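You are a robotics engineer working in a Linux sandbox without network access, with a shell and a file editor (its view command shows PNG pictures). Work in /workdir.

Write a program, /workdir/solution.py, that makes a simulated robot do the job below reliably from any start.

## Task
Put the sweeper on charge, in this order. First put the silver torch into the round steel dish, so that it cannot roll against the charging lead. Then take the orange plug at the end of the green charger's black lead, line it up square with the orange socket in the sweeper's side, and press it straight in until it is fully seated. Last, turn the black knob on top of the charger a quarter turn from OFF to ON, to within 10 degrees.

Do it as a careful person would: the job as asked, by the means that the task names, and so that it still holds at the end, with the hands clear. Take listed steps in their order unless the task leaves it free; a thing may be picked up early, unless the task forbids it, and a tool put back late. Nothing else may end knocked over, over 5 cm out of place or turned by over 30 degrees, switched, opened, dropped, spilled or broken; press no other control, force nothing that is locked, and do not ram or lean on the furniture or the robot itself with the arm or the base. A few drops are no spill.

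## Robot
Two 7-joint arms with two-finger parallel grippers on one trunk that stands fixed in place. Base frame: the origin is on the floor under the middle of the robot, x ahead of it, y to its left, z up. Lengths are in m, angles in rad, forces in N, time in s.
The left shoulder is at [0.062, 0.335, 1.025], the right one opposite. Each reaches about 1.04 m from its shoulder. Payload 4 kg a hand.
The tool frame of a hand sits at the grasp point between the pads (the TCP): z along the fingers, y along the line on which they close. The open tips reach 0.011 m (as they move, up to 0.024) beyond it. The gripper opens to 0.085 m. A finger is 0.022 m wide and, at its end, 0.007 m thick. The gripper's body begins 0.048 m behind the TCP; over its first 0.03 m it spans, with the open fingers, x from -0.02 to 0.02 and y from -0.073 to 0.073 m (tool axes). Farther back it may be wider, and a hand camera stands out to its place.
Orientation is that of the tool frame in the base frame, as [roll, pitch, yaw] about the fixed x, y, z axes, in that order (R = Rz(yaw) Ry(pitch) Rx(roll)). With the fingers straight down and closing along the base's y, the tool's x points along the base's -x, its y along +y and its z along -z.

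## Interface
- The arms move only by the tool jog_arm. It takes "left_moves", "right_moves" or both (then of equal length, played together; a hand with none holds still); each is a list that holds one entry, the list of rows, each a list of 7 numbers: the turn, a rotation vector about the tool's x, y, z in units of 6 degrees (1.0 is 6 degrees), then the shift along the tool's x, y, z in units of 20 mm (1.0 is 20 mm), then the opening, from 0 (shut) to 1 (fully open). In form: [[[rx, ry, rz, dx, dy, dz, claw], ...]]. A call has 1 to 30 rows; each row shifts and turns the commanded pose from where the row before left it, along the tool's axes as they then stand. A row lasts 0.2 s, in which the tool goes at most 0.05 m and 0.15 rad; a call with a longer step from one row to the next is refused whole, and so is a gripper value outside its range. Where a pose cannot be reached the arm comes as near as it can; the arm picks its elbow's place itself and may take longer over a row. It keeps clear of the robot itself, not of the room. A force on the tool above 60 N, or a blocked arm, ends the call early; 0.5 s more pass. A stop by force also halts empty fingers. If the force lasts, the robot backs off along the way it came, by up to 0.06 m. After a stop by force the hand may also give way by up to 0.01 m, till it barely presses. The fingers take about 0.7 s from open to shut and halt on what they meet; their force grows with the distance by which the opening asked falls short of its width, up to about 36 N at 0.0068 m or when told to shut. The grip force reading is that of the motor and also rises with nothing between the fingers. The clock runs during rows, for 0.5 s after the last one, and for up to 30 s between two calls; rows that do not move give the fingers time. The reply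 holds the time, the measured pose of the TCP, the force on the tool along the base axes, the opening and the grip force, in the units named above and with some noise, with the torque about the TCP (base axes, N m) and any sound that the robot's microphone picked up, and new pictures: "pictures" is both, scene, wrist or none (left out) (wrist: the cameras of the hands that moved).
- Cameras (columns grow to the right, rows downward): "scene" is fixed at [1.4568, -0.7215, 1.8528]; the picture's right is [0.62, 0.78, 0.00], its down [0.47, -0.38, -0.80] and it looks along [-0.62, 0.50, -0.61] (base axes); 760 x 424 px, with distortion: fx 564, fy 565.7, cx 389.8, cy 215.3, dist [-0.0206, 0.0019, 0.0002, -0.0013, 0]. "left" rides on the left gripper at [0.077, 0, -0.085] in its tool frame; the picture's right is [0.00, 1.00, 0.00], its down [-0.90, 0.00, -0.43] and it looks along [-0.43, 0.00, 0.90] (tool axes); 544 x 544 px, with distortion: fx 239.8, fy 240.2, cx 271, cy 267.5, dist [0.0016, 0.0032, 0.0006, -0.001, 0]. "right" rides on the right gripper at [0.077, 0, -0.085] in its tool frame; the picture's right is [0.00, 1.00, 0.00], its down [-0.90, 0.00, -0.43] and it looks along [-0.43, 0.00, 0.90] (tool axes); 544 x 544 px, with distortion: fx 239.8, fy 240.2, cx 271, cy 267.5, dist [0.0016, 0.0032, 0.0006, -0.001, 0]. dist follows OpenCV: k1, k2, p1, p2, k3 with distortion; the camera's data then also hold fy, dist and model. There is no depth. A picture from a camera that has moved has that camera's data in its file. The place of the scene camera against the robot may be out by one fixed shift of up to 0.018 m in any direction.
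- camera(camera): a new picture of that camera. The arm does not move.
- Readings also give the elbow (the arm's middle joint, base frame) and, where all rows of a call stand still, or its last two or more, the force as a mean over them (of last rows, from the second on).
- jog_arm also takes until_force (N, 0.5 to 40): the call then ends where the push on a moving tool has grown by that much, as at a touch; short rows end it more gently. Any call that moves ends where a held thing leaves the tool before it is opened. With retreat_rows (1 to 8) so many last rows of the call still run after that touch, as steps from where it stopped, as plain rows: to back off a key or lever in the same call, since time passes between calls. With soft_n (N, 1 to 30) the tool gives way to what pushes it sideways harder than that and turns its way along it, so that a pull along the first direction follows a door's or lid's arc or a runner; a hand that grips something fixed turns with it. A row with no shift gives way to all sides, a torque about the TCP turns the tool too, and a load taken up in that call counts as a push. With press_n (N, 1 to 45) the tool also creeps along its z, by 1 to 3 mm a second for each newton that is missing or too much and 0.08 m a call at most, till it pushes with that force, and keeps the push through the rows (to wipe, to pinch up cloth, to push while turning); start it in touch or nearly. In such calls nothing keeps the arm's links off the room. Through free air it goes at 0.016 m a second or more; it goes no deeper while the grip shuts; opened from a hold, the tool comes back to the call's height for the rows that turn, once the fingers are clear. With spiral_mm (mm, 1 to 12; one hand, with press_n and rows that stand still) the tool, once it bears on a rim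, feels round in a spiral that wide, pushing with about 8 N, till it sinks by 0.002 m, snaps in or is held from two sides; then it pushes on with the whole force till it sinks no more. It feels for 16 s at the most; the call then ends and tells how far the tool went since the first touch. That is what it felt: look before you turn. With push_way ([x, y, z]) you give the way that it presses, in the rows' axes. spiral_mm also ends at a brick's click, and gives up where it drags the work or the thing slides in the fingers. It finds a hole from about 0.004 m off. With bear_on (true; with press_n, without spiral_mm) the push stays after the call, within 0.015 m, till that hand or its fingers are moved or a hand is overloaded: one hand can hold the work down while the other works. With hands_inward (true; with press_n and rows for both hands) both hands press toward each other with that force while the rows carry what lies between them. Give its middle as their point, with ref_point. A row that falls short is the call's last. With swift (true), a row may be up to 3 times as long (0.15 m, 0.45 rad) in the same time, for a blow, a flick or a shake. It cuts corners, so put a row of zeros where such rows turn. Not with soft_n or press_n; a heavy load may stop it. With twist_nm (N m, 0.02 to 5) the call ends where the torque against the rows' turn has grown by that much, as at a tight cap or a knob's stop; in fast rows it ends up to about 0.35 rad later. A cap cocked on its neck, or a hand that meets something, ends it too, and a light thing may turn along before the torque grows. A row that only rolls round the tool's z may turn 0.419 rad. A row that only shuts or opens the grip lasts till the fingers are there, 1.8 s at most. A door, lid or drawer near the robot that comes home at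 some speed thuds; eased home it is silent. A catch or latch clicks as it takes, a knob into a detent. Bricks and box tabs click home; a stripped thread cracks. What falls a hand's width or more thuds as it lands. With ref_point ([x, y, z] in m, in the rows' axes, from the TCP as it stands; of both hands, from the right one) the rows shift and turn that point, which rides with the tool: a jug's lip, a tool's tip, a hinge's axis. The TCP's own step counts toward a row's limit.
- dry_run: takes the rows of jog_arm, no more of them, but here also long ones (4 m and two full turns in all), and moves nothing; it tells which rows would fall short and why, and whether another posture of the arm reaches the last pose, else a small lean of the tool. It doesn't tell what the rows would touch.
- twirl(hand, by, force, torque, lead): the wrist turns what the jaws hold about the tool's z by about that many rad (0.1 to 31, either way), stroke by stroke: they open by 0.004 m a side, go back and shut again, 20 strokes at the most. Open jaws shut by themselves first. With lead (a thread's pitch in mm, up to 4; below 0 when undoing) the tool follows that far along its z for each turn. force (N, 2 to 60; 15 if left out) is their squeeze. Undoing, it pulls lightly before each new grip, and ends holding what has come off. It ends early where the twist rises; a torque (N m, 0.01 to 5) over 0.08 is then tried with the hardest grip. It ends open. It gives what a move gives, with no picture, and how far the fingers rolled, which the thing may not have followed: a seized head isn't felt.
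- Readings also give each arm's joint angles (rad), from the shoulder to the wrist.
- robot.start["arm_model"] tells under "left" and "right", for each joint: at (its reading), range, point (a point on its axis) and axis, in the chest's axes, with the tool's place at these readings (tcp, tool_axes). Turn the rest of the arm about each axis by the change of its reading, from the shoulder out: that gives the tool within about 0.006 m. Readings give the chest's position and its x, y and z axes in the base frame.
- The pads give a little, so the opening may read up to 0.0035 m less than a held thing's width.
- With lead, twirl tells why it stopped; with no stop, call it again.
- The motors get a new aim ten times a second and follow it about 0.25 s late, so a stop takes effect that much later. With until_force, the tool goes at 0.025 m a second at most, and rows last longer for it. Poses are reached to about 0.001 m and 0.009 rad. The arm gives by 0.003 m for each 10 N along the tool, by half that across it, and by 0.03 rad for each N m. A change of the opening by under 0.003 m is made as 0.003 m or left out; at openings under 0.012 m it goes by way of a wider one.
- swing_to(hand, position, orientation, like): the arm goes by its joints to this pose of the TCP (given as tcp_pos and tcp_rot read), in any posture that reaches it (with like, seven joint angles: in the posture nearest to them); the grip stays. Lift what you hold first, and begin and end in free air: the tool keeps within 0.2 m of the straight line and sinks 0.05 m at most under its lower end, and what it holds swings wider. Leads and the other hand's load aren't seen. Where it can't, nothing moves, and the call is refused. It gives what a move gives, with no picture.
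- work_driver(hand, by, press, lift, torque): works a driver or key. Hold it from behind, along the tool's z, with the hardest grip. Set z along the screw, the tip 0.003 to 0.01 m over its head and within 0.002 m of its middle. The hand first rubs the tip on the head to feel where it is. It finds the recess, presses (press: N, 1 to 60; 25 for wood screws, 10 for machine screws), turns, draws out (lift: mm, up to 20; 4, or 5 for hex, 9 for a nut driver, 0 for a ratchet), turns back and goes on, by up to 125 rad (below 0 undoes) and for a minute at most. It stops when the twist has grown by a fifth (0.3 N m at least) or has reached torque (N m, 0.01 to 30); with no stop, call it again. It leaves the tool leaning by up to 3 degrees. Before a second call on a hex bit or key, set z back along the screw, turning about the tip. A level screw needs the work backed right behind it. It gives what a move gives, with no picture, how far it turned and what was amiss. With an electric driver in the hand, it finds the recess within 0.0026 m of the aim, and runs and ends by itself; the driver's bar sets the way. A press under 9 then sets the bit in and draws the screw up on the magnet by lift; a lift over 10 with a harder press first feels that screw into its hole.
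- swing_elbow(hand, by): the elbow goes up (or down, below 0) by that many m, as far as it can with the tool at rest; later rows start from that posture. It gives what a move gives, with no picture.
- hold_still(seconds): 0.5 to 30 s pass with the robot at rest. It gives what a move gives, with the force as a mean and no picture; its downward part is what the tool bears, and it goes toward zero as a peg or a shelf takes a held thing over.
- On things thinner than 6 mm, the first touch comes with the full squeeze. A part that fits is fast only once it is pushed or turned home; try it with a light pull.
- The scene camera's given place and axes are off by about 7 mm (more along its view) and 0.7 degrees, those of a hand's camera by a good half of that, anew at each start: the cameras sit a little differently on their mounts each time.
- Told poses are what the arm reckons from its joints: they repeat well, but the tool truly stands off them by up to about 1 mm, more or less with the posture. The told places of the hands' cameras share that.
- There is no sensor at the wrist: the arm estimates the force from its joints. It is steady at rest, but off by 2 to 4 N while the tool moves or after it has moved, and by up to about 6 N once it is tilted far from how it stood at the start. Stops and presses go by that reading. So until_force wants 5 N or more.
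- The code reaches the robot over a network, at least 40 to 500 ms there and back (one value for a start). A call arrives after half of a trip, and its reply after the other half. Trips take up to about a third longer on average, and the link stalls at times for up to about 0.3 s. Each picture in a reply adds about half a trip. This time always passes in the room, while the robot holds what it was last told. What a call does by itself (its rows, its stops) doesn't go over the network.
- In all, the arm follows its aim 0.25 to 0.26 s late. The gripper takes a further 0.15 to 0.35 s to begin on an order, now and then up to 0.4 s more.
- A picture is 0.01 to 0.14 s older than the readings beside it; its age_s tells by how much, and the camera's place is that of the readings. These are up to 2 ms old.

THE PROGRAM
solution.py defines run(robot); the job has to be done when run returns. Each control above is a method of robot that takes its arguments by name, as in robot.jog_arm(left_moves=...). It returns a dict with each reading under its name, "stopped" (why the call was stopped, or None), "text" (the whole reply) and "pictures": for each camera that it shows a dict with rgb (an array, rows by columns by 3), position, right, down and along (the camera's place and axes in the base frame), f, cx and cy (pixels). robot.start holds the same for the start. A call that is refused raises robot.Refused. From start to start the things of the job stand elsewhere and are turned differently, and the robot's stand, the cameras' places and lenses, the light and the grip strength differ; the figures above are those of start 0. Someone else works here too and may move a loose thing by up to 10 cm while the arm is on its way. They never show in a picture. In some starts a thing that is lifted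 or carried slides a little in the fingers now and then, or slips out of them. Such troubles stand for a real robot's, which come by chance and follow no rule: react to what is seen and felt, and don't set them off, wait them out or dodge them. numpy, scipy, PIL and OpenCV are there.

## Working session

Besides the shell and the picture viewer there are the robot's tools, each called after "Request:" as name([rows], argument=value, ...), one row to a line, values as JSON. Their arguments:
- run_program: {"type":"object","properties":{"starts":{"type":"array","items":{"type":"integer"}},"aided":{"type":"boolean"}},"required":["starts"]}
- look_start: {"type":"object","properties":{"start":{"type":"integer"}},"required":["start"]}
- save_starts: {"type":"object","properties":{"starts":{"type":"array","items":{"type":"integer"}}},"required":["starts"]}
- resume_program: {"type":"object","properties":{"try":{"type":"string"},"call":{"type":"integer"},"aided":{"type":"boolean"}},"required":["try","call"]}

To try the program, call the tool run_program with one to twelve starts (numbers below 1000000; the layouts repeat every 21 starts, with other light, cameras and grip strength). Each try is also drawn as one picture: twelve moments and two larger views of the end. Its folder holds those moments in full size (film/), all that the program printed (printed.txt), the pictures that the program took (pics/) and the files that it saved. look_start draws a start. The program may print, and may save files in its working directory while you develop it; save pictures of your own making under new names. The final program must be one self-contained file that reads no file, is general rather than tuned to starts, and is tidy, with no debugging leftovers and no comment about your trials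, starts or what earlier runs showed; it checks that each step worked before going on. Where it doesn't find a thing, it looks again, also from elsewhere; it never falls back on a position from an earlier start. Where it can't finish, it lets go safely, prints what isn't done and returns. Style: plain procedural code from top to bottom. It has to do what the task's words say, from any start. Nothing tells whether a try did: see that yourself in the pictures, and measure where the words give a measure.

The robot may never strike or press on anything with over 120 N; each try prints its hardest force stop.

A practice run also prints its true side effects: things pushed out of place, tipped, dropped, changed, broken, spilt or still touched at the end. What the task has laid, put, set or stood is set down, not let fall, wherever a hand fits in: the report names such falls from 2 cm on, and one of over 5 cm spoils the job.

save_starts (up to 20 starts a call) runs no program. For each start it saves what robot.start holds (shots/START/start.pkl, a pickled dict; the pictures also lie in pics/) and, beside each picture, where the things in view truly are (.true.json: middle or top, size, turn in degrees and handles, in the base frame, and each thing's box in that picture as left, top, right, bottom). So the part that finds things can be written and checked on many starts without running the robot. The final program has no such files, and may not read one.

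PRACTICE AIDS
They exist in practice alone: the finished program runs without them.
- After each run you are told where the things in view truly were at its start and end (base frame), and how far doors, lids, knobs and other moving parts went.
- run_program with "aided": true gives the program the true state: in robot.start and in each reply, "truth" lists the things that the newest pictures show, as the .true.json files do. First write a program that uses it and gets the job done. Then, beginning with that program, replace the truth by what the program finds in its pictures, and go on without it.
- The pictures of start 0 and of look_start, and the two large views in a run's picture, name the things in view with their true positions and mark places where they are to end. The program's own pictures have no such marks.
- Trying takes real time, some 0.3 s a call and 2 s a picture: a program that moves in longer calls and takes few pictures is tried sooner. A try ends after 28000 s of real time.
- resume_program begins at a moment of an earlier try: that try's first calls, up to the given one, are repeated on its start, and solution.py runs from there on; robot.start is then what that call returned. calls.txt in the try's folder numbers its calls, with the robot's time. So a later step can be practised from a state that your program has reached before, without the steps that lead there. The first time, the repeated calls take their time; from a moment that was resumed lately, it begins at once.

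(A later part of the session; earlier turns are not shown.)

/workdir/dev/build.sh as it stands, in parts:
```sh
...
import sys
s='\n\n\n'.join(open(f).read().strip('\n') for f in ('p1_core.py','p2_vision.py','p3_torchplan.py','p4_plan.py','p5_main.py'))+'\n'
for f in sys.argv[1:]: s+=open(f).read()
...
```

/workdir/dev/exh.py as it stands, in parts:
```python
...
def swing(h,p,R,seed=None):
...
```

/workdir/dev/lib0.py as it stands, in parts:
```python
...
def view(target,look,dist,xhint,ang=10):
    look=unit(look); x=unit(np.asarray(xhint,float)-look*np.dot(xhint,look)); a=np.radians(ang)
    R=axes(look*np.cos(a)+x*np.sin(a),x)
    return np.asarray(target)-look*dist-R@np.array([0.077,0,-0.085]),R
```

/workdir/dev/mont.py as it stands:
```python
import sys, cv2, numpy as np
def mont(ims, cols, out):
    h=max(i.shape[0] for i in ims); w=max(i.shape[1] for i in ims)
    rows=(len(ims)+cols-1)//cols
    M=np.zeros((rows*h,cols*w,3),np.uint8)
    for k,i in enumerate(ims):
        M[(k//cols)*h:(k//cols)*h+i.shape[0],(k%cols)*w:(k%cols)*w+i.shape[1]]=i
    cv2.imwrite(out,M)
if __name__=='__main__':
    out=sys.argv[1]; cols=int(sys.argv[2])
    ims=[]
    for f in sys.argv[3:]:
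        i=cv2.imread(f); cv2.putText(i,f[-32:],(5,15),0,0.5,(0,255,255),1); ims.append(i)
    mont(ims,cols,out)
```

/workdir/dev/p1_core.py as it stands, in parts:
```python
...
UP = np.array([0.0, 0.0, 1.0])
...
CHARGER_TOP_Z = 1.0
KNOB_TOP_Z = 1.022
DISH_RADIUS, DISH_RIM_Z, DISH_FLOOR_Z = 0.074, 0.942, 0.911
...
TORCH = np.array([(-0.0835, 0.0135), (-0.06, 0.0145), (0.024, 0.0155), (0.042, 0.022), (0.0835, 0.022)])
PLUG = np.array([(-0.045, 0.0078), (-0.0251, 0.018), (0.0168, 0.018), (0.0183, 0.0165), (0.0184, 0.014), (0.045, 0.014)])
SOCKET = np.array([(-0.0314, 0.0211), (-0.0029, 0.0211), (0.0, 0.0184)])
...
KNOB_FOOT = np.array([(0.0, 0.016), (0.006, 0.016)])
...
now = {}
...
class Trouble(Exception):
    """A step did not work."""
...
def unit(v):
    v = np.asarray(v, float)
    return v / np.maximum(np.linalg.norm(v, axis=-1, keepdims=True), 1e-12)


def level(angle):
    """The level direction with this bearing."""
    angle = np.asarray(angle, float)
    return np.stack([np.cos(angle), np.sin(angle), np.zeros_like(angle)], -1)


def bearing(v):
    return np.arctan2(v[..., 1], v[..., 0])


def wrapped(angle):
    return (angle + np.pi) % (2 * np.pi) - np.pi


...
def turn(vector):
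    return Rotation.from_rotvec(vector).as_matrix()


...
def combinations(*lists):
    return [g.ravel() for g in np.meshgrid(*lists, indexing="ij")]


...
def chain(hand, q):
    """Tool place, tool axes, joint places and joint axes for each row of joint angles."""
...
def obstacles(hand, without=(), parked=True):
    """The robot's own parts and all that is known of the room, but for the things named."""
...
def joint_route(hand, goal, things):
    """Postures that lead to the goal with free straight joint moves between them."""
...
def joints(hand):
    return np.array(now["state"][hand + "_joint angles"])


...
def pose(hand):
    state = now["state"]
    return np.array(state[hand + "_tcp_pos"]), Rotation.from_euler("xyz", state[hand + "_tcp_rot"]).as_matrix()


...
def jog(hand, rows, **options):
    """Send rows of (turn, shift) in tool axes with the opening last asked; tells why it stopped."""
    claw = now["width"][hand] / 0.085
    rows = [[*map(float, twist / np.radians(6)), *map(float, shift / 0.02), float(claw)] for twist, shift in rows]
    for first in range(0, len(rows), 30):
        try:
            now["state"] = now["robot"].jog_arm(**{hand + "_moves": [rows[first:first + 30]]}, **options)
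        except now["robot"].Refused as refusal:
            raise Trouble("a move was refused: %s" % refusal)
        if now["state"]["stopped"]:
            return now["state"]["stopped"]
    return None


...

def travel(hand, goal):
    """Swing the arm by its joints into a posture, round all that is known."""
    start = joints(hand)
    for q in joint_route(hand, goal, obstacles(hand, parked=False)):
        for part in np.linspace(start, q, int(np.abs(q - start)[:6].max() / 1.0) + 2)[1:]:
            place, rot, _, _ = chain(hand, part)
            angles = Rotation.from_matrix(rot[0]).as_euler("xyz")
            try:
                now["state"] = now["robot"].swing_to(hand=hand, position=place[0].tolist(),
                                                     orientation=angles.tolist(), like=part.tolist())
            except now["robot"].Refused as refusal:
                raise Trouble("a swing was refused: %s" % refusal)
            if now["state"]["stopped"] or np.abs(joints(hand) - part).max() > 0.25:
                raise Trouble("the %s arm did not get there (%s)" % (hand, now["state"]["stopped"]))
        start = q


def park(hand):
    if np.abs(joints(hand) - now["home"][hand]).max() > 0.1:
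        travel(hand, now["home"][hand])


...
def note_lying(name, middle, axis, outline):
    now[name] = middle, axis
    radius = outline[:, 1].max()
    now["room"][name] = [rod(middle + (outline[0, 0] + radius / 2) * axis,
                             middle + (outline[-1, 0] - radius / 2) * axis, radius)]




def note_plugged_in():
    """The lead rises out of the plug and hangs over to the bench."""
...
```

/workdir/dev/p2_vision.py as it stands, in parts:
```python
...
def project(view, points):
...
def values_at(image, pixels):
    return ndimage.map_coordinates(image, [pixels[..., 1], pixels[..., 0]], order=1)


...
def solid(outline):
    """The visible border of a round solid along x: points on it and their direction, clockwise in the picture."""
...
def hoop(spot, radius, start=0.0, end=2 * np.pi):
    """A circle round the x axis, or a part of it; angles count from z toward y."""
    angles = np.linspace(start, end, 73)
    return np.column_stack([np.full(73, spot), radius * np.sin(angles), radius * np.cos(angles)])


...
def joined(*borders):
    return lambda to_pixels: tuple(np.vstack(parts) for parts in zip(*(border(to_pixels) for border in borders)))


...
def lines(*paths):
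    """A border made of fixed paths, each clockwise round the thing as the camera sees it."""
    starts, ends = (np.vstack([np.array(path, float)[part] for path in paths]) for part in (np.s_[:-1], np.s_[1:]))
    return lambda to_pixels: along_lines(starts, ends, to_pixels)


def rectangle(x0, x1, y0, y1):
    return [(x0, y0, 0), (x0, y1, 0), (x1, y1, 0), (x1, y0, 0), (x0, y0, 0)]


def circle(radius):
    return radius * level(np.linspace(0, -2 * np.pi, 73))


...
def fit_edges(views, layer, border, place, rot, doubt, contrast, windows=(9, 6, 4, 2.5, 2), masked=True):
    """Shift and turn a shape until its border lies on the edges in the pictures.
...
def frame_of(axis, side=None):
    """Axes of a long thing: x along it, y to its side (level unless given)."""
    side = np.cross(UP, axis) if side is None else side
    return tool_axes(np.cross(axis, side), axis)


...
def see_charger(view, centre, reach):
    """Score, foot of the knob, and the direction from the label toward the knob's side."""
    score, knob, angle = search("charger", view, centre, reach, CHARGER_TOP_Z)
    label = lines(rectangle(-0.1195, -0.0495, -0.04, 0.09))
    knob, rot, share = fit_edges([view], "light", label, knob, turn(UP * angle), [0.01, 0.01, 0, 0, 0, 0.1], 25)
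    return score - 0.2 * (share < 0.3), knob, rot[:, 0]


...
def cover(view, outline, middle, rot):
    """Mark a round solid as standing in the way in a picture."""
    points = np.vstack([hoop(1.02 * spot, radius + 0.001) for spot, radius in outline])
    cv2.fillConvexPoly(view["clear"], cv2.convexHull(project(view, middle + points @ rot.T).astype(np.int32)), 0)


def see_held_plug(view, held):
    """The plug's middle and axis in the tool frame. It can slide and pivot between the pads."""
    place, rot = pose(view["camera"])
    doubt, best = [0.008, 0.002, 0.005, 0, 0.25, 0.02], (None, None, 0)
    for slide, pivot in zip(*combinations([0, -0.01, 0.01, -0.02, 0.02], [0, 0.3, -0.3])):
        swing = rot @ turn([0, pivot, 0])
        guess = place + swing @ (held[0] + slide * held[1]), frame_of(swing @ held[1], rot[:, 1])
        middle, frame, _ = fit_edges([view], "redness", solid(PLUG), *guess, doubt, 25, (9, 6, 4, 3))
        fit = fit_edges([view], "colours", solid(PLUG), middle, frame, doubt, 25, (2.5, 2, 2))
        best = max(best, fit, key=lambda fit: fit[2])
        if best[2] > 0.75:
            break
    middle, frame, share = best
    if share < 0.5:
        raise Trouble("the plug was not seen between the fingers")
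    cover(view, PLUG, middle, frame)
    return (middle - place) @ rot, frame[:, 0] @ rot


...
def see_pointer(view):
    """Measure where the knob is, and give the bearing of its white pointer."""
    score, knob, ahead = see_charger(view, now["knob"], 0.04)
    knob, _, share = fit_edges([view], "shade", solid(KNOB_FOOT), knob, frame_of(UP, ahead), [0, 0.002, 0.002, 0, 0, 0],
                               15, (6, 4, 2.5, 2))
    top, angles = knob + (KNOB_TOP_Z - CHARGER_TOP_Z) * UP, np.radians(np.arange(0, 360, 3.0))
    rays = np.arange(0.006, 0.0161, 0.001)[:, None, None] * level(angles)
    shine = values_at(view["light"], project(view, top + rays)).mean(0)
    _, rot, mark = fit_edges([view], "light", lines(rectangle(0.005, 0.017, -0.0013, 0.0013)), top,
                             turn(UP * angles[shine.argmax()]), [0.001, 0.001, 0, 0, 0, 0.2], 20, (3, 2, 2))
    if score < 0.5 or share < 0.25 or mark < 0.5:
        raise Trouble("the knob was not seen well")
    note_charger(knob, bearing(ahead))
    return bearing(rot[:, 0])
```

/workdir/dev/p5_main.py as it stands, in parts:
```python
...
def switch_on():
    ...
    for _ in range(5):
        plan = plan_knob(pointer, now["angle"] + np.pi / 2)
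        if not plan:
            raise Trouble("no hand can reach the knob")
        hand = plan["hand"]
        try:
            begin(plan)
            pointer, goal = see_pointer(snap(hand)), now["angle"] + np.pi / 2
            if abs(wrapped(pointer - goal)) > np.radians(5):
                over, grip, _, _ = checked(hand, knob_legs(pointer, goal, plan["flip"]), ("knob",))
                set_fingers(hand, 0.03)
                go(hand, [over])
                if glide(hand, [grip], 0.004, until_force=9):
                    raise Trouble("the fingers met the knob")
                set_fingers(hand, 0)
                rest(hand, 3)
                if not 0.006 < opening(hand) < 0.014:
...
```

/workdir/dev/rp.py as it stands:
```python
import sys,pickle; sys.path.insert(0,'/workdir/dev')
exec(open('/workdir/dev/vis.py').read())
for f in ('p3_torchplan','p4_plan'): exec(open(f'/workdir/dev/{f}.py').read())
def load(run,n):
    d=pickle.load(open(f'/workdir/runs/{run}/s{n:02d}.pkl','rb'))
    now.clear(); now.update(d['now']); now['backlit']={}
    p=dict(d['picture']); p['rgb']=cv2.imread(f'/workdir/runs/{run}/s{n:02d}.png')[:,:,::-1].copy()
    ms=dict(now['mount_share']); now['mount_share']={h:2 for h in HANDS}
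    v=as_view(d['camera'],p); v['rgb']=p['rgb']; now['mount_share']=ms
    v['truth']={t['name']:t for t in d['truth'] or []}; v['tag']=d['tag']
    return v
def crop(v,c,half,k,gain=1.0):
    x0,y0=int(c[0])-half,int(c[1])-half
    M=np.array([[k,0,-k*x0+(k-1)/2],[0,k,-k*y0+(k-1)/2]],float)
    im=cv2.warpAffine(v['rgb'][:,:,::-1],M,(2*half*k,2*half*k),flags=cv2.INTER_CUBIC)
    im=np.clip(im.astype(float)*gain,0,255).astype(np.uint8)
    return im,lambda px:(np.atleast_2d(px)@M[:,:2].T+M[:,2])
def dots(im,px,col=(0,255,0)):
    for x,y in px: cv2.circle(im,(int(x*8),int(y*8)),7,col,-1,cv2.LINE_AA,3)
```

View /workdir/dev/m1.png

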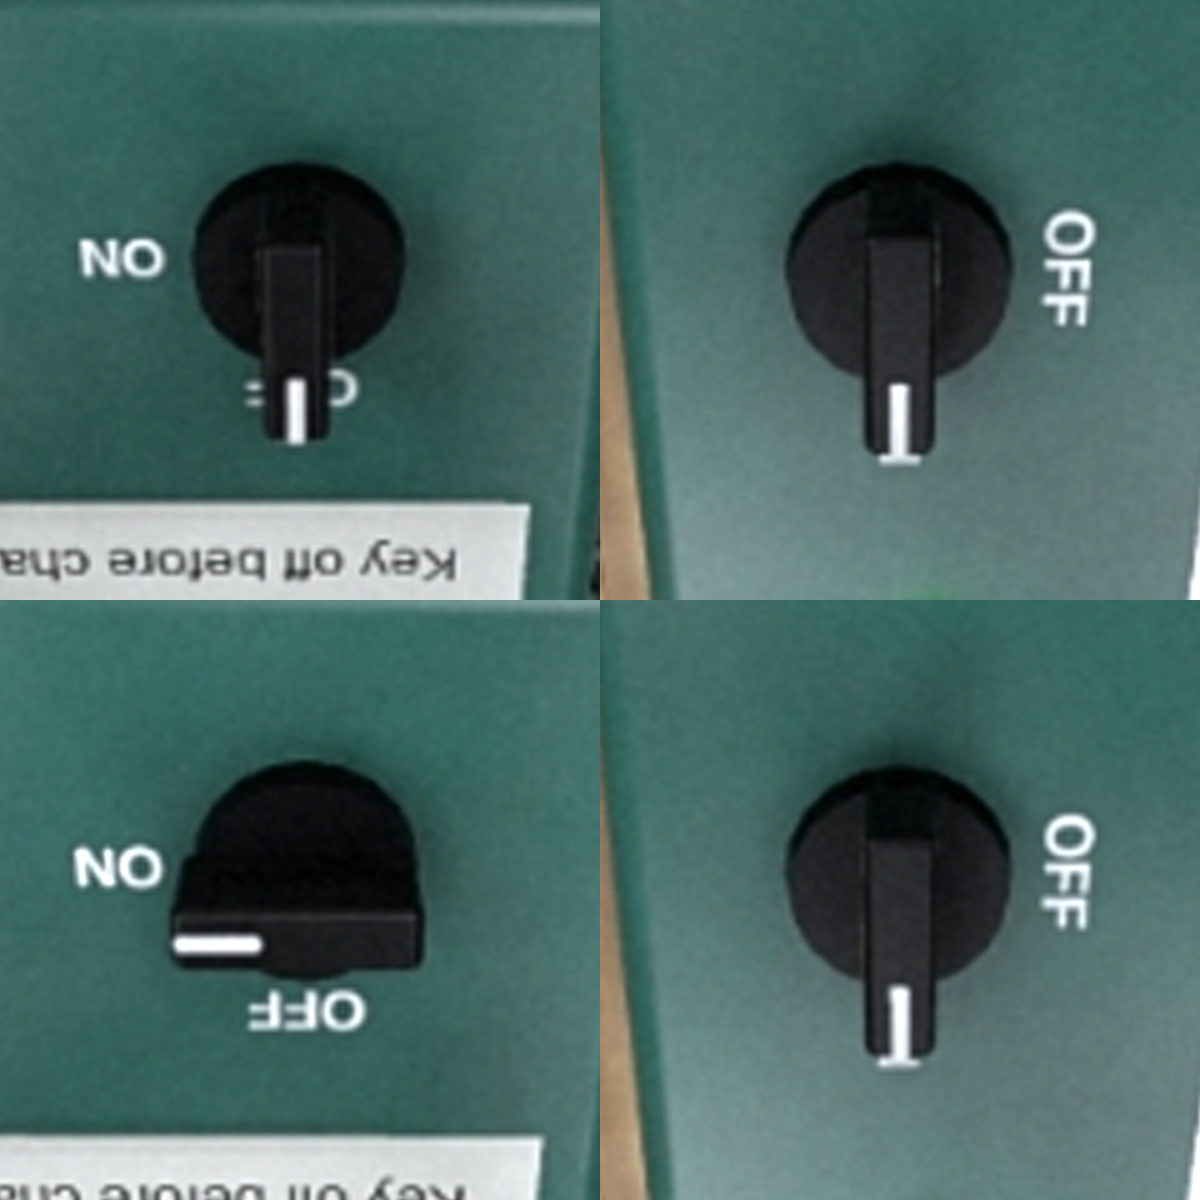

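```bash
cd /workdir/dev; python3 - <<'E'
s=open('p1_core.py').read()
s=s.replace("PLUG = np.array([(-0.045, 0.0078), (-0.0251, 0.018), (0.0168, 0.018), (0.0183, 0.0165), (0.0184, 0.014), (0.045, 0.014)])",
"PLUG = np.array([(-0.045, 0.0078), (-0.0249, 0.0181), (0.0166, 0.0181), (0.0171, 0.0176), (0.0172, 0.0142), (0.045, 0.0142)])")
s=s.replace("radius)]\n\n\n\n\ndef note_plugged_in","radius)]\n\n\ndef note_plugged_in")
open('p1_core.py','w').write(s)
s=open('p2_vision.py').read()
s=s.replace('''    doubt, best = [0.008, 0.002, 0.005, 0, 0.25, 0.02], (None, None, 0)
''','''    doubt, best = [0.008, 0.002, 0.005, 0, 0.25, 0.02], (None, None, 0)
    with_shoulder = joined(solid(PLUG), lines(hoop(*PLUG[3], 0.68 * np.pi, 1.32 * np.pi)))
''')
s=s.replace('''fit = fit_edges([view], "colours", solid(PLUG), middle, frame, doubt, 25, (2.5, 2, 2))''','''fit = fit_edges([view], "colours", with_shoulder, middle, frame, doubt, 15, (3, 2.5, 2, 2))''')
open('p2_vision.py','w').write(s)
E
cat > t_knob.py <<'E'
exec(open('/workdir/dev/calib.py').read())
import glob
def pointer2(view,TOP):
    score, knob, ahead = see_charger(view, now["knob"], 0.04)
    knob, _, share = fit_edges([view], "shade", solid(KNOB_FOOT), knob, frame_of(UP, ahead), [0, 0.002, 0.002, 0, 0, 0], 15, (6, 4, 2.5, 2))
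    angle, x, y = combinations(np.radians(np.arange(0, 360, 4)), *[np.arange(-0.002, 0.0021, 0.001)] * 2)
    tops = knob + np.column_stack([x, y, np.full(len(x), TOP - CHARGER_TOP_Z)])
    rays = tops + np.arange(0.006, 0.0151, 0.001)[:, None, None] * level(angle)
    on, left, right = (values_at(view["light"], project(view, rays + side * level(angle + np.pi / 2))) for side in (0, 0.003, -0.003))
    best = (on - np.maximum(left, right)).mean(0).argmax()
    top, rot, mark = fit_edges([view], "light", lines(rectangle(0.005, 0.017, -0.0013, 0.0013)), tops[best], turn(UP * angle[best]), [0.002, 0.002, 0, 0, 0, 0.2], 20, (3, 2, 2))
    return score,share,mark,knob,top,rot,ahead
for f in sorted(glob.glob('/workdir/runs/01*/s??.pkl')):
    run,n=f.split('/')[-2],int(f[-6:-4])
    if pickle.load(open(f,'rb'))['tag']!='switch_on': continue
    v=load(run,n); k=v['truth']['charger switch']; R=pose(v['camera'])[1]
    for TOP in (1.022,1.0235):
        score,share,mark,knob,top,rot,ahead=pointer2(v,TOP)
        print(run,n,k['now'],'%.2f %.2f %.2f'%(score,share,mark),'err %.1f'%(np.degrees(wrapped(bearing(ahead)+np.pi-bearing(rot[:,0])))-k['now']),np.round(1000*(top-knob)@R,1)[:2],np.round(1000*(top-knob)@rot,1)[:2],end=' | ')
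    print()
E
python3 t_knob.py
```

```text
011_start0 17 0.0 0.83 0.80 1.00 err -0.3 [-0.7  0. ] [-0.7  0. ] | 011_start0 17 0.0 0.83 0.80 1.00 err -0.3 [-0.1 -0. ] [-0.2  0. ] | 
011_start0 18 89.8 0.85 0.87 1.00 err 0.3 [-0.7  0. ] [-0.8 -0. ] | 011_start0 18 89.8 0.85 0.87 1.00 err 0.4 [-0.1  0. ] [-0.2 -0. ] | 
011_start1 17 0.0 0.87 0.78 1.00 err -0.7 [-1.5  0.2] [-1.5 -0.1] | 011_start1 17 0.0 0.87 0.78 1.00 err -1.0 [-0.4  0.2] [-0.4 -0.1] | 
011_start1 18 89.8 0.91 0.81 1.00 err -2.2 [-1.1  0.6] [-1.1 -0.5] | 011_start1 18 89.8 0.91 0.81 1.00 err 0.4 [-0.4  0. ] [-0.3  0.1] | 
011_start2 17 0.0 0.82 0.84 1.00 err 2.2 [-1.1 -0.7] [-1.1  0.6] | 011_start2 17 0.0 0.82 0.84 1.00 err 2.2 [-0.2 -0.7] [-0.2  0.6] | 
011_start2 18 89.9 0.89 0.73 1.00 err 1.4 [-1.4 -0. ] [-1.3  0. ] | 011_start2 18 89.9 0.89 0.73 0.95 err 1.1 [-0.6 -0.1] [-0.5  0.1] | 
013_start2 16 0.0 0.83 0.76 1.00 err -0.2 [-1.2 -0.1] [-1.2  0.1] | 013_start2 16 0.0 0.83 0.76 1.00 err -0.2 [-0.2 -0.1] [-0.3  0.1] | 
013_start2 17 89.9 0.88 0.79 1.00 err -0.5 [-1.2  0.1] [-1.3 -0. ] | 013_start2 17 89.9 0.88 0.79 1.00 err -0.5 [-0.5  0. ] [-0.5  0. ] | 
013_start3 22 0.0 0.91 0.67 1.00 err -0.5 [-1.4 -0.3] [-1.4  0.3] | 013_start3 22 0.0 0.91 0.67 1.00 err -0.7 [-0.3 -0.2] [-0.4  0.2] | 
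013_start3 23 89.9 0.88 0.76 1.00 err -2.0 [-0.9  0.5] [-0.9 -0.5] | 013_start3 23 89.9 0.88 0.76 0.95 err 1.6 [-0.4 -0.2] [-0.4  0.1] | 
013_start4 28 0.0 0.91 0.83 0.90 err 1.4 [-0.9 -0.4] [-0.9  0.4] | 013_start4 28 0.0 0.91 0.83 1.00 err -0.5 [-0.2  0. ] [-0.2 -0. ] | 
013_start4 29 89.6 0.89 0.86 1.00 err 1.2 [-0.8  0.2] [-0.9 -0.1] | 013_start4 29 89.6 0.89 0.86 1.00 err 1.2 [-0.4  0.2] [-0.4 -0.2] | 
013_start5 24 0.0 0.90 0.77 1.00 err 1.3 [-0.9 -0.4] [-1.   0.3] | 013_start5 24 0.0 0.90 0.77 1.00 err -0.7 [-0.2  0. ] [-0.2 -0.1] | 
013_start5 25 90.0 0.91 0.85 1.00 err 0.4 [-0.7  0.2] [-0.7 -0.1] | 013_start5 25 90.0 0.91 0.85 1.00 err 0.3 [-0.2  0.2] [-0.2 -0.1] | 
013_start6 17 0.0 0.78 0.84 0.94 err 0.4 [-2.3  0.2] [2.4 0.1] | 013_start6 17 0.0 0.78 0.84 0.94 err 2.8 [-1.8  0.7] [1.9 0.7] | 
013_start6 18 89.9 0.85 0.83 0.74 err 1.0 [-2.4 -0.1] [2.4 0. ] | 013_start6 18 89.9 0.85 0.83 0.89 err 1.2 [-1.8  0.1] [1.8 0.2] | 
013_start6 19 89.9 0.85 0.54 1.00 err -3.3 [-1.4 -1.2] [1.3 1.2] | 013_start6 19 89.9 0.85 0.54 1.00 err -0.5 [-1.1 -1.1] [1.1 1. ] | 
013_start6 20 89.7 0.84 0.78 0.84 err -1.0 [-2.4 -0. ] [ 2.4 -0.2] | 013_start6 20 89.7 0.84 0.78 0.95 err -1.2 [-2.  0.] [ 2.  -0.1] | 
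013_start7 25 0.0 0.76 0.74 1.00 err -0.6 [-1.5 -0. ] [-1.4  0.1] | 013_start7 25 0.0 0.76 0.74 1.00 err -0.7 [-0.4 -0. ] [-0.3  0.1] | 
013_start7 26 90.0 0.85 0.73 1.00 err 0.6 [-1.2  0.2] [-1.2 -0.2] | 013_start7 26 90.0 0.85 0.73 1.00 err 0.7 [-0.3  0.2] [-0.4 -0.2] | 
```

```bash
cd /workdir/dev; python3 - <<'E'
s=open('p1_core.py').read()
s=s.replace("KNOB_TOP_Z = 1.022","KNOB_TOP_Z = 1.0245")
a=s.index('def travel(hand, goal):'); b=s.index('def park(hand):')
s=s[:a]+'''def swing(hand, start, goal):
    """Swing straight by the joints, in parts so short that the tool hardly sags."""
    place, rot, _, _ = chain(hand, np.linspace(start, goal, 9))
    if np.abs(goal - start)[:6].max() < 1.1 and place[:, 2].min() > place[[0, -1], 2].min() - 0.03:
        angles = Rotation.from_matrix(rot[-1]).as_euler("xyz")
        try:
            now["state"] = now["robot"].swing_to(hand=hand, position=place[-1].tolist(), orientation=angles.tolist(),
                                                 like=goal.tolist())
            if now["state"]["stopped"] or np.abs(joints(hand) - goal).max() > 0.25:
                raise Trouble("the %s arm did not get there (%s)" % (hand, now["state"]["stopped"]))
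            return
        except now["robot"].Refused as refusal:
            if np.abs(goal - start).max() < 0.3:
                raise Trouble("a swing was refused: %s" % refusal)
    swing(hand, start, (start + goal) / 2)
    swing(hand, (start + goal) / 2, goal)


def travel(hand, goal):
    """Bring the arm into a posture, round all that is known."""
    route = [joints(hand)] + joint_route(hand, goal, obstacles(hand, parked=False))
    for start, end in zip(route, route[1:]):
        swing(hand, start, end)


'''+s[b:]
open('p1_core.py','w').write(s)
s=open('p2_vision.py').read()
a=s.index('    top, angles = knob + (KNOB_TOP_Z'); b=s.index('    if score < 0.5 or share < 0.25')
s=s[:a]+'''    angle, x, y = combinations(np.radians(np.arange(0, 360, 4)), *[np.arange(-0.002, 0.0021, 0.001)] * 2)
    tops = knob + np.column_stack([x, y, np.full(len(x), KNOB_TOP_Z - CHARGER_TOP_Z)])
    rays = tops + np.arange(0.007, 0.0161, 0.001)[:, None, None] * level(angle)
    on, left, right = (values_at(view["light"], project(view, rays + side * level(angle + np.pi / 2)))
                       for side in (0, 0.003, -0.003))
    best = (on - np.maximum(left, right)).mean(0).argmax()
    _, rot, mark = fit_edges([view], "light", lines(rectangle(0.0055, 0.0175, -0.0013, 0.0013)), tops[best],
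                             turn(UP * angle[best]), [0.001, 0.001, 0, 0, 0, 0.2], 20, (3, 2, 2))
'''+s[b:]
open('p2_vision.py','w').write(s)
s=open('p5_main.py').read()
s=s.replace("np.radians(5)","np.radians(6)")
open('p5_main.py','w').write(s)
E
cat > t_knob.py <<'E'
exec(open('/workdir/dev/calib.py').read())
import glob
out=[]
for f in sorted(glob.glob('/workdir/runs/0*/s??.pkl')):
    run,n=f.split('/')[-2],int(f[-6:-4])
    if run<'011' or pickle.load(open(f,'rb'))['tag']!='switch_on': continue
    v=load(run,n); k=v['truth']['charger switch']
    p=see_pointer(v); out.append(np.degrees(wrapped(now['angle']+np.pi-p))-k['now'])
print(np.round(out,1))
E
python3 t_knob.py; cd ..; python3 dev/mont.py dev/m1.png 4 runs/013_start3/s10.png runs/013_start3/s11.png runs/013_start4/s13.png runs/013_start4/s14.png runs/013_start5/s08.png runs/013_start5/s09.png runs/013_start6/s04.png runs/013_start6/s05.png runs/013_start2/s04.png runs/013_start2/s05.png runs/013_start7/s08.png runs/013_start7/s09.png; grep -A2 -h "lay_torch" runs/013*/printed.txt | grep "see dish"
```

```text
[-0.5 -2.3 -0.7 -3.   3.2  1.1  3.3 -0.5 -1.3 -2.5  2.4  1.5 -0.6  0.4  3.4  0.8 -2.  -0.2 -0.9  4.1]
       see dish left 0.77 [0.6621 0.6521 0.942 ] 0 err [ 0.1 -2.9 21. ]
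       see dish left 0.61 [0.6614 0.6545 0.942 ] 0 err [-0.6 -0.5 21. ]
       see dish right -0.05 [ 0.9363 -0.0412  0.942 ] 0 err [ 10.3 -48.2  21. ]
       see dish right 0.49 [0.9306 0.0096 0.942 ] 0 err [ 4.6  2.6 21. ]
       see dish right -0.05 [ 0.9561 -0.1223  0.942 ] 0 err [-41.9 -64.3  21. ]
       see dish right 0.67 [ 0.9945 -0.0569  0.942 ] 0 err [-3.5  1.1 21. ]
       see dish right 0.98 [ 0.9477 -0.0188  0.942 ] 0 err [-2.3  0.2 21. ]
       see dish right 0.62 [ 0.9489 -0.0166  0.942 ] 0 err [-1.1  2.4 21. ]
       see dish left -0.15 [0.673  0.6105 0.942 ] 0 err [  42.  -116.5   21. ]
       see dish left 0.08 [0.6758 0.8116 0.942 ] 0 err [44.8 84.6 21. ]
       see dish right 0.99 [ 1.0069 -0.0365  0.942 ] 0 err [-0.1 -1.5 21. ]
       see dish right 0.59 [ 1.0054 -0.0367  0.942 ] 0 err [-1.6 -1.7 21. ]
```

View /workdir/dev/m1.png

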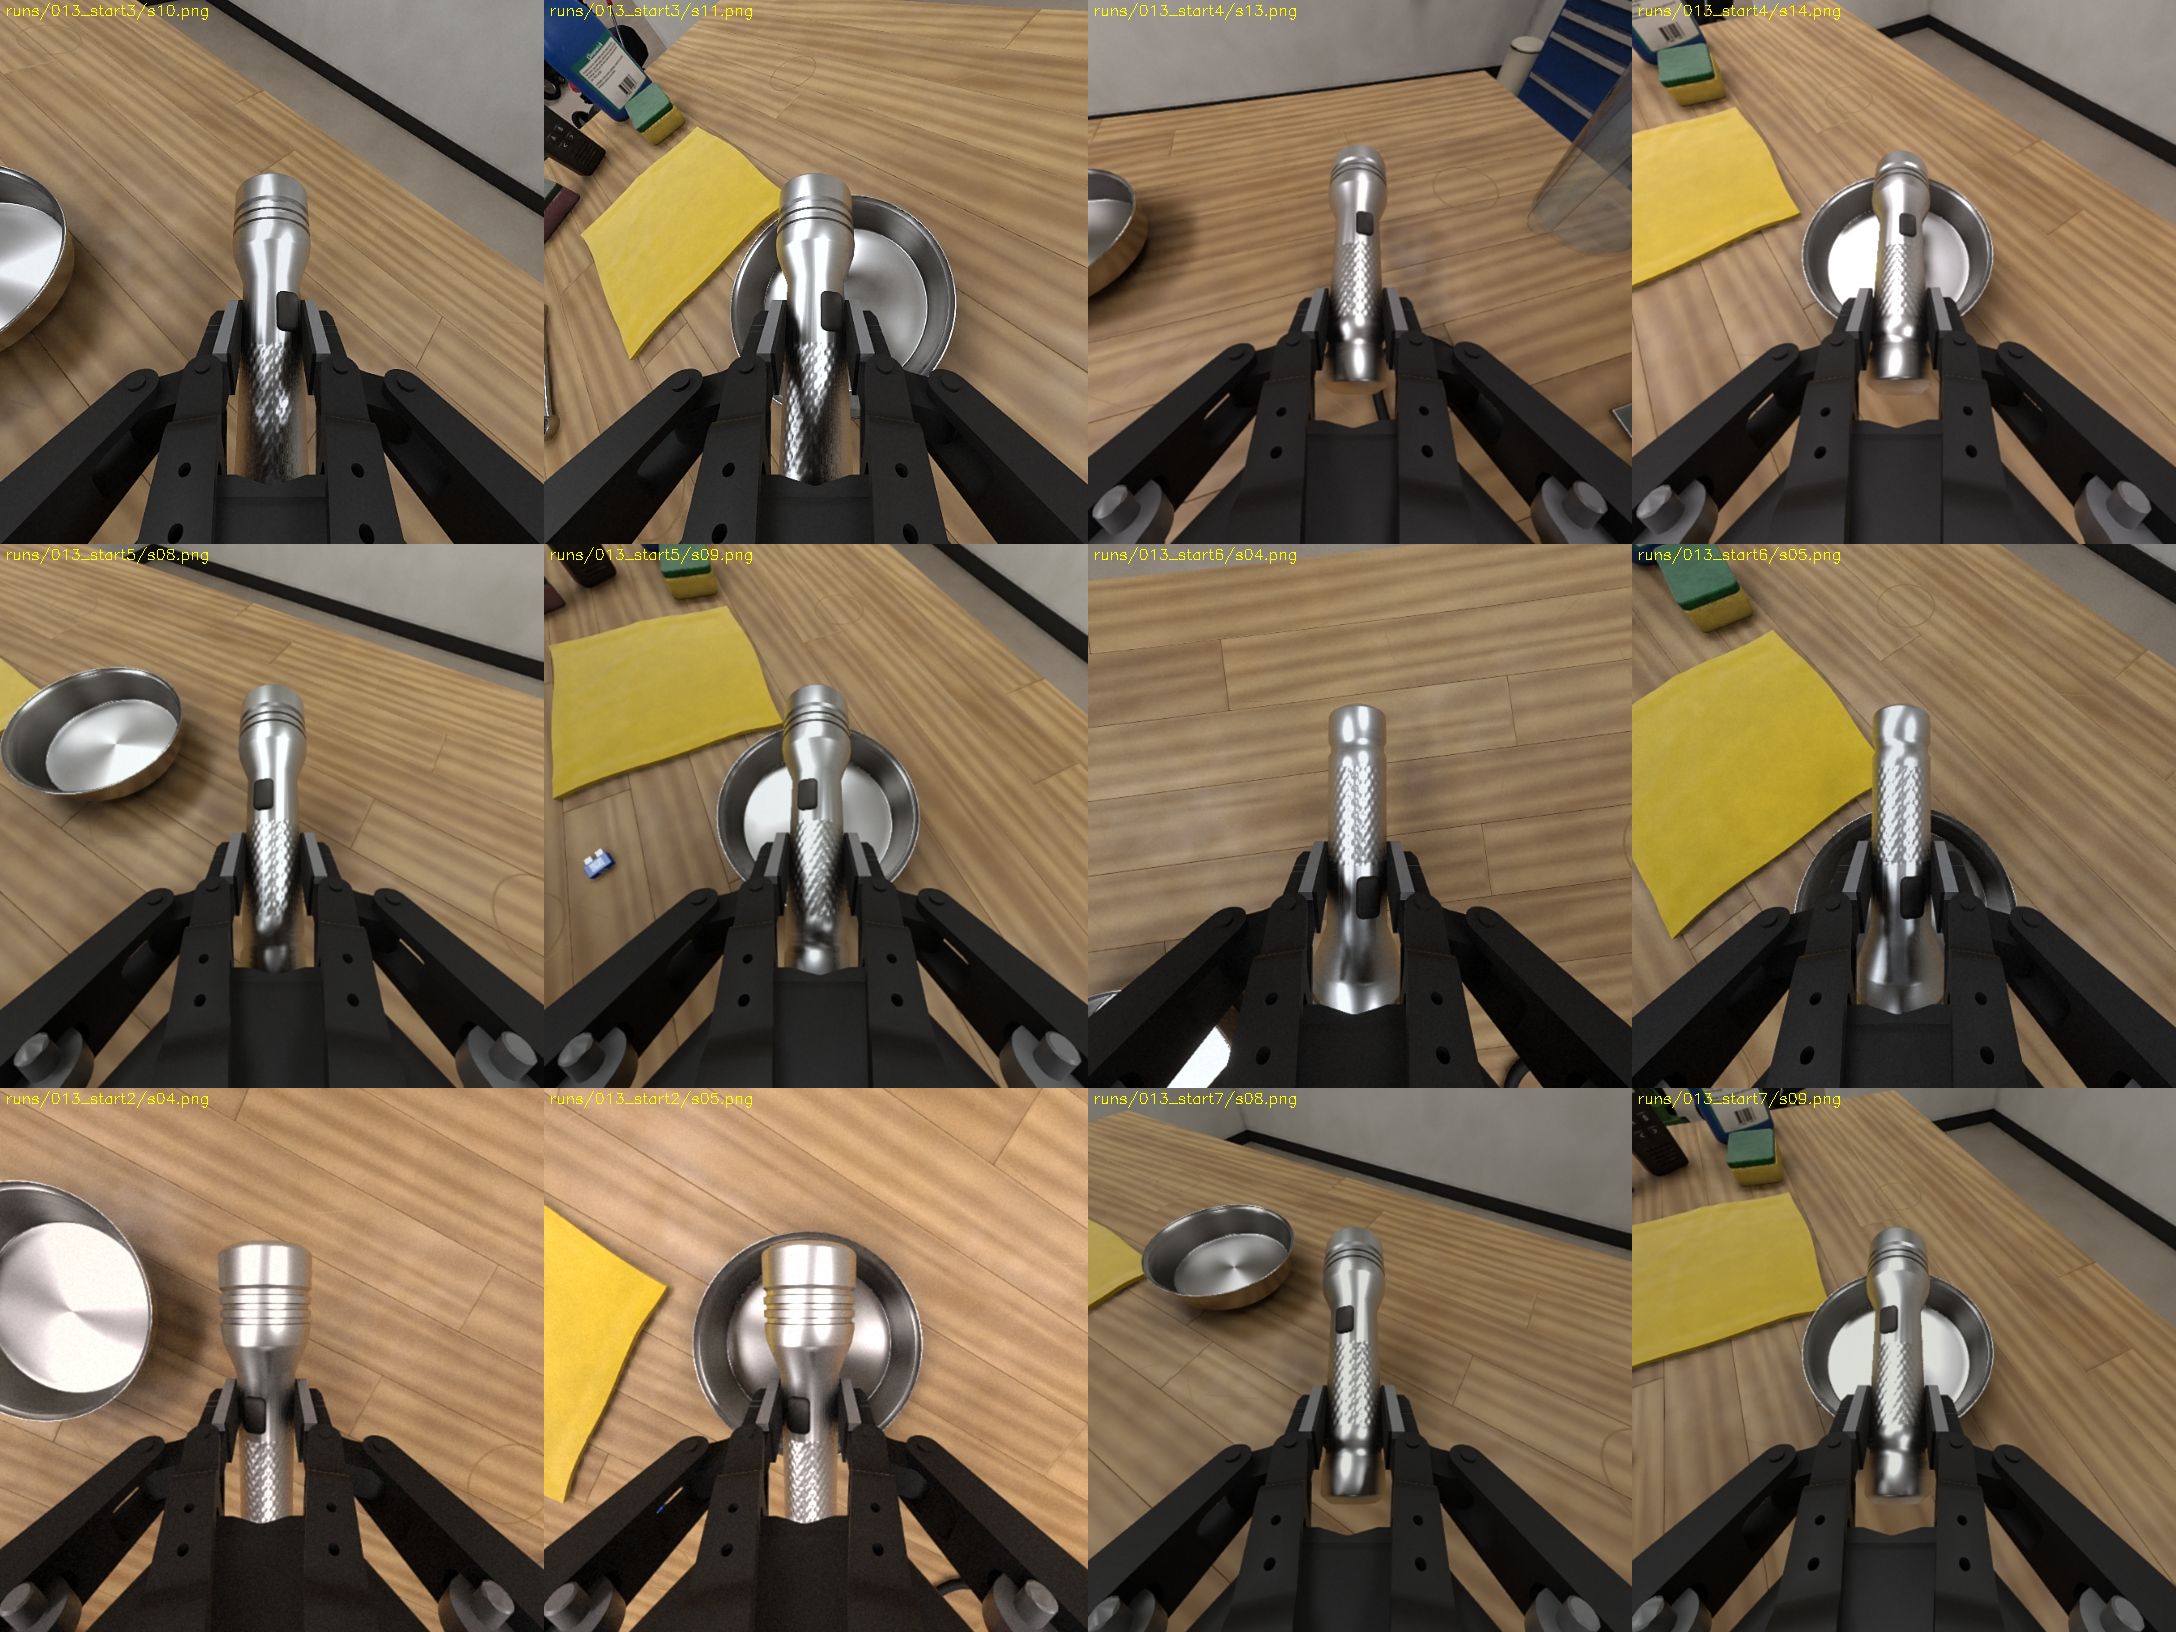

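```bash
cd /workdir/dev; python3 - <<'E'
s=open('p2_vision.py').read()
a=s.index('    angle, x, y = combinations(np.radians(np.arange(0, 360, 4))'); b=s.index('    if score < 0.5 or share < 0.25')
s=s[:a]+'''    top, angles = knob + (KNOB_TOP_Z - CHARGER_TOP_Z) * UP, np.radians(np.arange(0, 360, 3.0))
    rays = top + np.arange(0.007, 0.0161, 0.001)[:, None, None] * level(angles)
    on, left, right = (values_at(view["light"], project(view, rays + side * level(angles + np.pi / 2)))
                       for side in (0, 0.003, -0.003))
    rough = turn(UP * angles[(on - np.maximum(left, right)).mean(0).argmax()])
    _, rot, mark = fit_edges([view], "light", lines(rectangle(0.0055, 0.0175, -0.0013, 0.0013)), top, rough,
                             [0.002, 0.0003, 0, 0, 0, 0.2], 20, (3, 2, 2))
'''+s[b:]
open('p2_vision.py','w').write(s)
E
python3 t_knob.py
cat > t_dish.py <<'E'
exec(open('/workdir/dev/calib.py').read())
import glob
for f in sorted(glob.glob('/workdir/runs/0*/s??.pkl')):
    run,n=f.split('/')[-2],int(f[-6:-4])
    d=pickle.load(open(f,'rb'))
    if run<'011' or d['tag']!='lay_torch': continue
    v=load(run,n); t=v['truth'].get('torch'); 
    if np.linalg.norm((pose(v['camera'])[0]-now['dish'])[:2])>0.11: continue
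    dish=v['truth'].get('steel parts dish'); c=np.array([*(dish['centre'] if dish else now['dish'])[:2],DISH_RIM_Z])
    p,R=pose(v['camera']); mid=np.array(t['centre']); ax=unit(level(np.radians(t['yaw'])) - UP*0.1)
    cover(v,TORCH+[0,0.003],mid,frame_of(ax))
    out=[]
    for layer,con in (('colours',20),):
        m,_,s=fit_edges([v],layer,lines(circle(DISH_RADIUS)),now['dish'],np.eye(3),[0.005,0.005,0,0,0,0],con)
        out.append('%s %.2f %s'%(layer,s,np.round(1000*(m-c)[:2],1)))
        w=[]
        for a in np.arange(8)*np.pi/4:
          for r in (0.015,0.03,0.06):
            m,_,s=fit_edges([v],layer,lines(circle(DISH_RADIUS)),c+r*level(a),np.eye(3),[0.005,0.005,0,0,0,0],con)
            if np.linalg.norm(m-c)>0.008: w.append(s)
        out.append('wrong max %.2f %.2f n%d'%(max(w),np.median(w),len(w)))
    print(run,n,*out)
E
python3 t_dish.py
```

```text
[-0.5  0.3 -0.4 -0.2 -1.   0.8 -0.6 -0.5 -2.   0.4 -0.2  1.9 -0.4  0.5 -0.4  1.1 -2.6 -0.4 -1.1  1.6]
011_start0 5 colours 0.61 [-1.4  0.1] wrong max 0.50 0.17 n22
011_start1 5 colours 0.62 [-0.2 -0.8] wrong max 0.52 0.19 n23
011_start2 5 colours 0.90 [-0.5 -1.8] wrong max 0.24 0.14 n22
011_start6 5 colours 1.00 [0.1 0.8] wrong max 0.40 0.09 n22
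013_start2 5 colours 0.93 [-0.6 -1.6] wrong max 0.22 0.13 n22
013_start3 11 colours 0.68 [2. 1.] wrong max 0.35 0.15 n21
013_start4 14 colours 0.73 [-1.9  0.4] wrong max 0.52 0.19 n24
013_start5 9 colours 0.82 [-1.5  0.2] wrong max 0.29 0.14 n21
013_start6 5 colours 1.00 [-0.1  0.8] wrong max 0.38 0.11 n22
013_start7 9 colours 0.90 [ 1.  -0.9] wrong max 0.29 0.19 n20
```

```bash
cd /workdir/dev; cat > t_dish.py <<'E'
exec(open('/workdir/dev/calib.py').read())
import glob
disc=(np.linspace(0.02, DISH_RADIUS - 0.006, 6)[:, None, None] * level(np.arange(36) * np.pi / 18))
for f in sorted(glob.glob('/workdir/runs/0*/s??.pkl')):
    run,n=f.split('/')[-2],int(f[-6:-4])
    d=pickle.load(open(f,'rb'))
    if run<'011' or d['tag']!='lay_torch': continue
    v=load(run,n)
    if np.linalg.norm((pose(v['camera'])[0]-now['dish'])[:2])>0.11: continue
    w=lambda c: values_at(v['wood'],project(v,c+disc)).mean()
    print(run,n,'%.3f'%w(now['dish']),*[np.round([w(now['dish']+r*level(a)) for a in np.arange(6)*np.pi/3],2) for r in (0.02,0.05)])
E
python3 t_dish.py
```

```text
011_start0 5 0.081 [0.13 0.1  0.08 0.08 0.13 0.16] [0.25 0.15 0.16 0.1  0.33 0.38]
011_start1 5 0.086 [0.15 0.15 0.11 0.09 0.14 0.18] [0.3  0.26 0.18 0.08 0.3  0.38]
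011_start2 5 0.142 [0.2  0.21 0.19 0.12 0.11 0.16] [0.44 0.44 0.32 0.14 0.13 0.36]
011_start6 5 0.062 [0.09 0.1  0.08 0.02 0.03 0.04] [0.27 0.18 0.12 0.03 0.02 0.06]
013_start2 5 0.126 [0.21 0.21 0.19 0.12 0.12 0.17] [0.45 0.44 0.33 0.14 0.14 0.37]
013_start3 11 0.045 [0.08 0.09 0.08 0.06 0.09 0.14] [0.25 0.14 0.15 0.05 0.21 0.36]
013_start4 14 0.046 [0.14 0.13 0.1  0.04 0.1  0.14] [0.33 0.34 0.25 0.07 0.2  0.38]
013_start5 9 0.046 [0.13 0.11 0.11 0.04 0.07 0.12] [0.27 0.19 0.28 0.08 0.12 0.36]
013_start6 5 0.048 [0.1  0.1  0.08 0.02 0.03 0.04] [0.28 0.19 0.12 0.04 0.02 0.06]
013_start7 9 0.041 [0.1  0.1  0.11 0.05 0.09 0.13] [0.27 0.22 0.26 0.12 0.16 0.37]
```

```bash
cd /workdir/dev; cat > t_dish.py <<'E'
exec(open('/workdir/dev/calib.py').read())
import glob
for f in sorted(glob.glob('/workdir/runs/0*/s??.pkl')):
    run,n=f.split('/')[-2],int(f[-6:-4])
    d=pickle.load(open(f,'rb'))
    if run<'011' or d['tag']!='lay_torch': continue
    v=load(run,n); t=v['truth'].get('torch'); 
    if np.linalg.norm((pose(v['camera'])[0]-now['dish'])[:2])>0.11: continue
    r,g,b=v['colours']; v['cool']=250*(b-r)/(r+30)
    dish=v['truth'].get('steel parts dish'); c=np.array([*(dish['centre'] if dish else now['dish'])[:2],DISH_RIM_Z])
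    p,R=pose(v['camera']); mid=np.array(t['centre']); ax=unit(level(np.radians(t['yaw'])) - UP*0.1)
    out=[]
    for k in range(2):
      if k: cover(v,TORCH+[0,0.005],mid,frame_of(ax))
      for layer,con in (('cool',25),):
        W=(9,6,4,3)
        m,_,s=fit_edges([v],layer,lines(circle(DISH_RADIUS)),now['dish'],np.eye(3),[0.005,0.005,0,0,0,0],con,W)
        out.append('| %s %.2f %s'%(layer,s,np.round(1000*(m-c)[:2],1)))
        w=[]
        for a in np.arange(8)*np.pi/4:
          for r in (0.015,0.03,0.06):
            m,_,s=fit_edges([v],layer,lines(circle(DISH_RADIUS)),c+r*level(a),np.eye(3),[0.005,0.005,0,0,0,0],con,W)
            if np.linalg.norm(m-c)>0.008: w.append(s)
        out.append('wrong max %.2f %.2f n%d'%(max(w),np.median(w),len(w)))
    print(run,n,*out)
E
python3 t_dish.py
```

```text
011_start0 5 | cool 0.40 [-2.1  0.8] wrong max 0.10 0.02 n17 | cool 0.52 [-2.1  0.8] wrong max 0.09 0.00 n17
011_start1 5 | cool 0.62 [-1.3  0.5] wrong max 0.14 0.02 n17 | cool 0.88 [-1.3  0.5] wrong max 0.21 0.00 n17
011_start2 5 | cool 0.47 [ 0.1 -0.7] wrong max 0.08 0.03 n17 | cool 0.54 [ 0.6 -0.8] wrong max 0.14 0.00 n19
011_start6 5 | cool 0.58 [-0.1  2. ] wrong max 0.20 0.02 n20 | cool 0.79 [-0.1  2. ] wrong max 0.32 0.00 n21
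013_start2 5 | cool 0.52 [-0.2 -0.5] wrong max 0.14 0.01 n18 | cool 0.51 [ 0.6 -0.8] wrong max 0.13 0.00 n18
013_start3 11 | cool 0.37 [ 2.1 -0.2] wrong max 0.12 0.05 n19 | cool 0.56 [ 2.2 -0.2] wrong max 0.18 0.00 n17
013_start4 14 | cool 0.43 [-3.3  0.9] wrong max 0.13 0.04 n16 | cool 0.56 [-3.4  0.9] wrong max 0.06 0.00 n16
013_start5 9 | cool 0.46 [-1.  2.] wrong max 0.10 0.03 n18 | cool 0.66 [-1.  2.] wrong max 0.12 0.00 n18
013_start6 5 | cool 0.65 [-0.3  2.1] wrong max 0.21 0.00 n21 | cool 0.88 [-0.2  2.1] wrong max 0.28 0.00 n21
013_start7 9 | cool 0.22 [-1.5 -1.9] wrong max 0.05 0.00 n15 | cool 0.31 [-1.5 -1.9] wrong max 0.06 0.00 n16
```

```bash
cd /workdir/dev; sed -i "s/for k in range(2):/for RR in (0.0735,0.073,0.0722):/; /if k: cover/d; s/circle(DISH_RADIUS)/circle(RR)/g" t_dish.py; python3 t_dish.py
```

```text
011_start0 5 | cool 0.25 [-2.9  0.8] wrong max 0.10 0.02 n17 | cool 0.22 [-3.7  1. ] wrong max 0.10 0.02 n17 | cool 0.36 [-1.8 -2.1] wrong max 0.09 0.03 n16
011_start1 5 | cool 0.58 [-2.1  0.5] wrong max 0.14 0.02 n17 | cool 0.37 [-2.9  0.6] wrong max 0.14 0.03 n17 | cool 0.19 [-4.3  0.6] wrong max 0.14 0.03 n17
011_start2 5 | cool 0.40 [ 0.4 -0.2] wrong max 0.08 0.01 n16 | cool 0.34 [0.7 0.2] wrong max 0.08 0.01 n16 | cool 0.30 [ 0.6 -4.1] wrong max 0.08 0.01 n16
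011_start6 5 | cool 0.55 [0.4 2.6] wrong max 0.20 0.00 n20 | cool 0.54 [0.8 3.1] wrong max 0.22 0.00 n20 | cool 0.52 [1.5 3.9] wrong max 0.23 0.00 n21
013_start2 5 | cool 0.52 [-0.2  0.1] wrong max 0.14 0.01 n18 | cool 0.44 [0.  0.6] wrong max 0.14 0.02 n18 | cool 0.33 [1.  0.9] wrong max 0.07 0.00 n17
013_start3 11 | cool 0.38 [ 2.1 -0.7] wrong max 0.13 0.04 n19 | cool 0.36 [ 2.4 -1.2] wrong max 0.12 0.04 n19 | cool 0.31 [ 2.7 -2. ] wrong max 0.14 0.04 n21
013_start4 14 | cool 0.32 [-3.2  0.3] wrong max 0.13 0.03 n16 | cool 0.37 [-2.4 -0.6] wrong max 0.13 0.03 n16 | cool 0.36 [-2.3 -1.4] wrong max 0.12 0.02 n16
013_start5 9 | cool 0.40 [-1.2  2.6] wrong max 0.08 0.03 n18 | cool 0.34 [-1.1  3.1] wrong max 0.08 0.02 n18 | cool 0.29 [-1.3  3.9] wrong max 0.08 0.02 n18
013_start6 5 | cool 0.65 [0.1 2.6] wrong max 0.21 0.05 n21 | cool 0.63 [0.4 3.2] wrong max 0.21 0.00 n21 | cool 0.50 [0.5 4. ] wrong max 0.21 0.05 n21
013_start7 9 | cool 0.20 [-2.2 -2.2] wrong max 0.05 0.00 n15 | cool 0.17 [-2.9 -2.4] wrong max 0.08 0.00 n16 | cool 0.14 [-4.  -2.8] wrong max 0.09 0.00 n16
```

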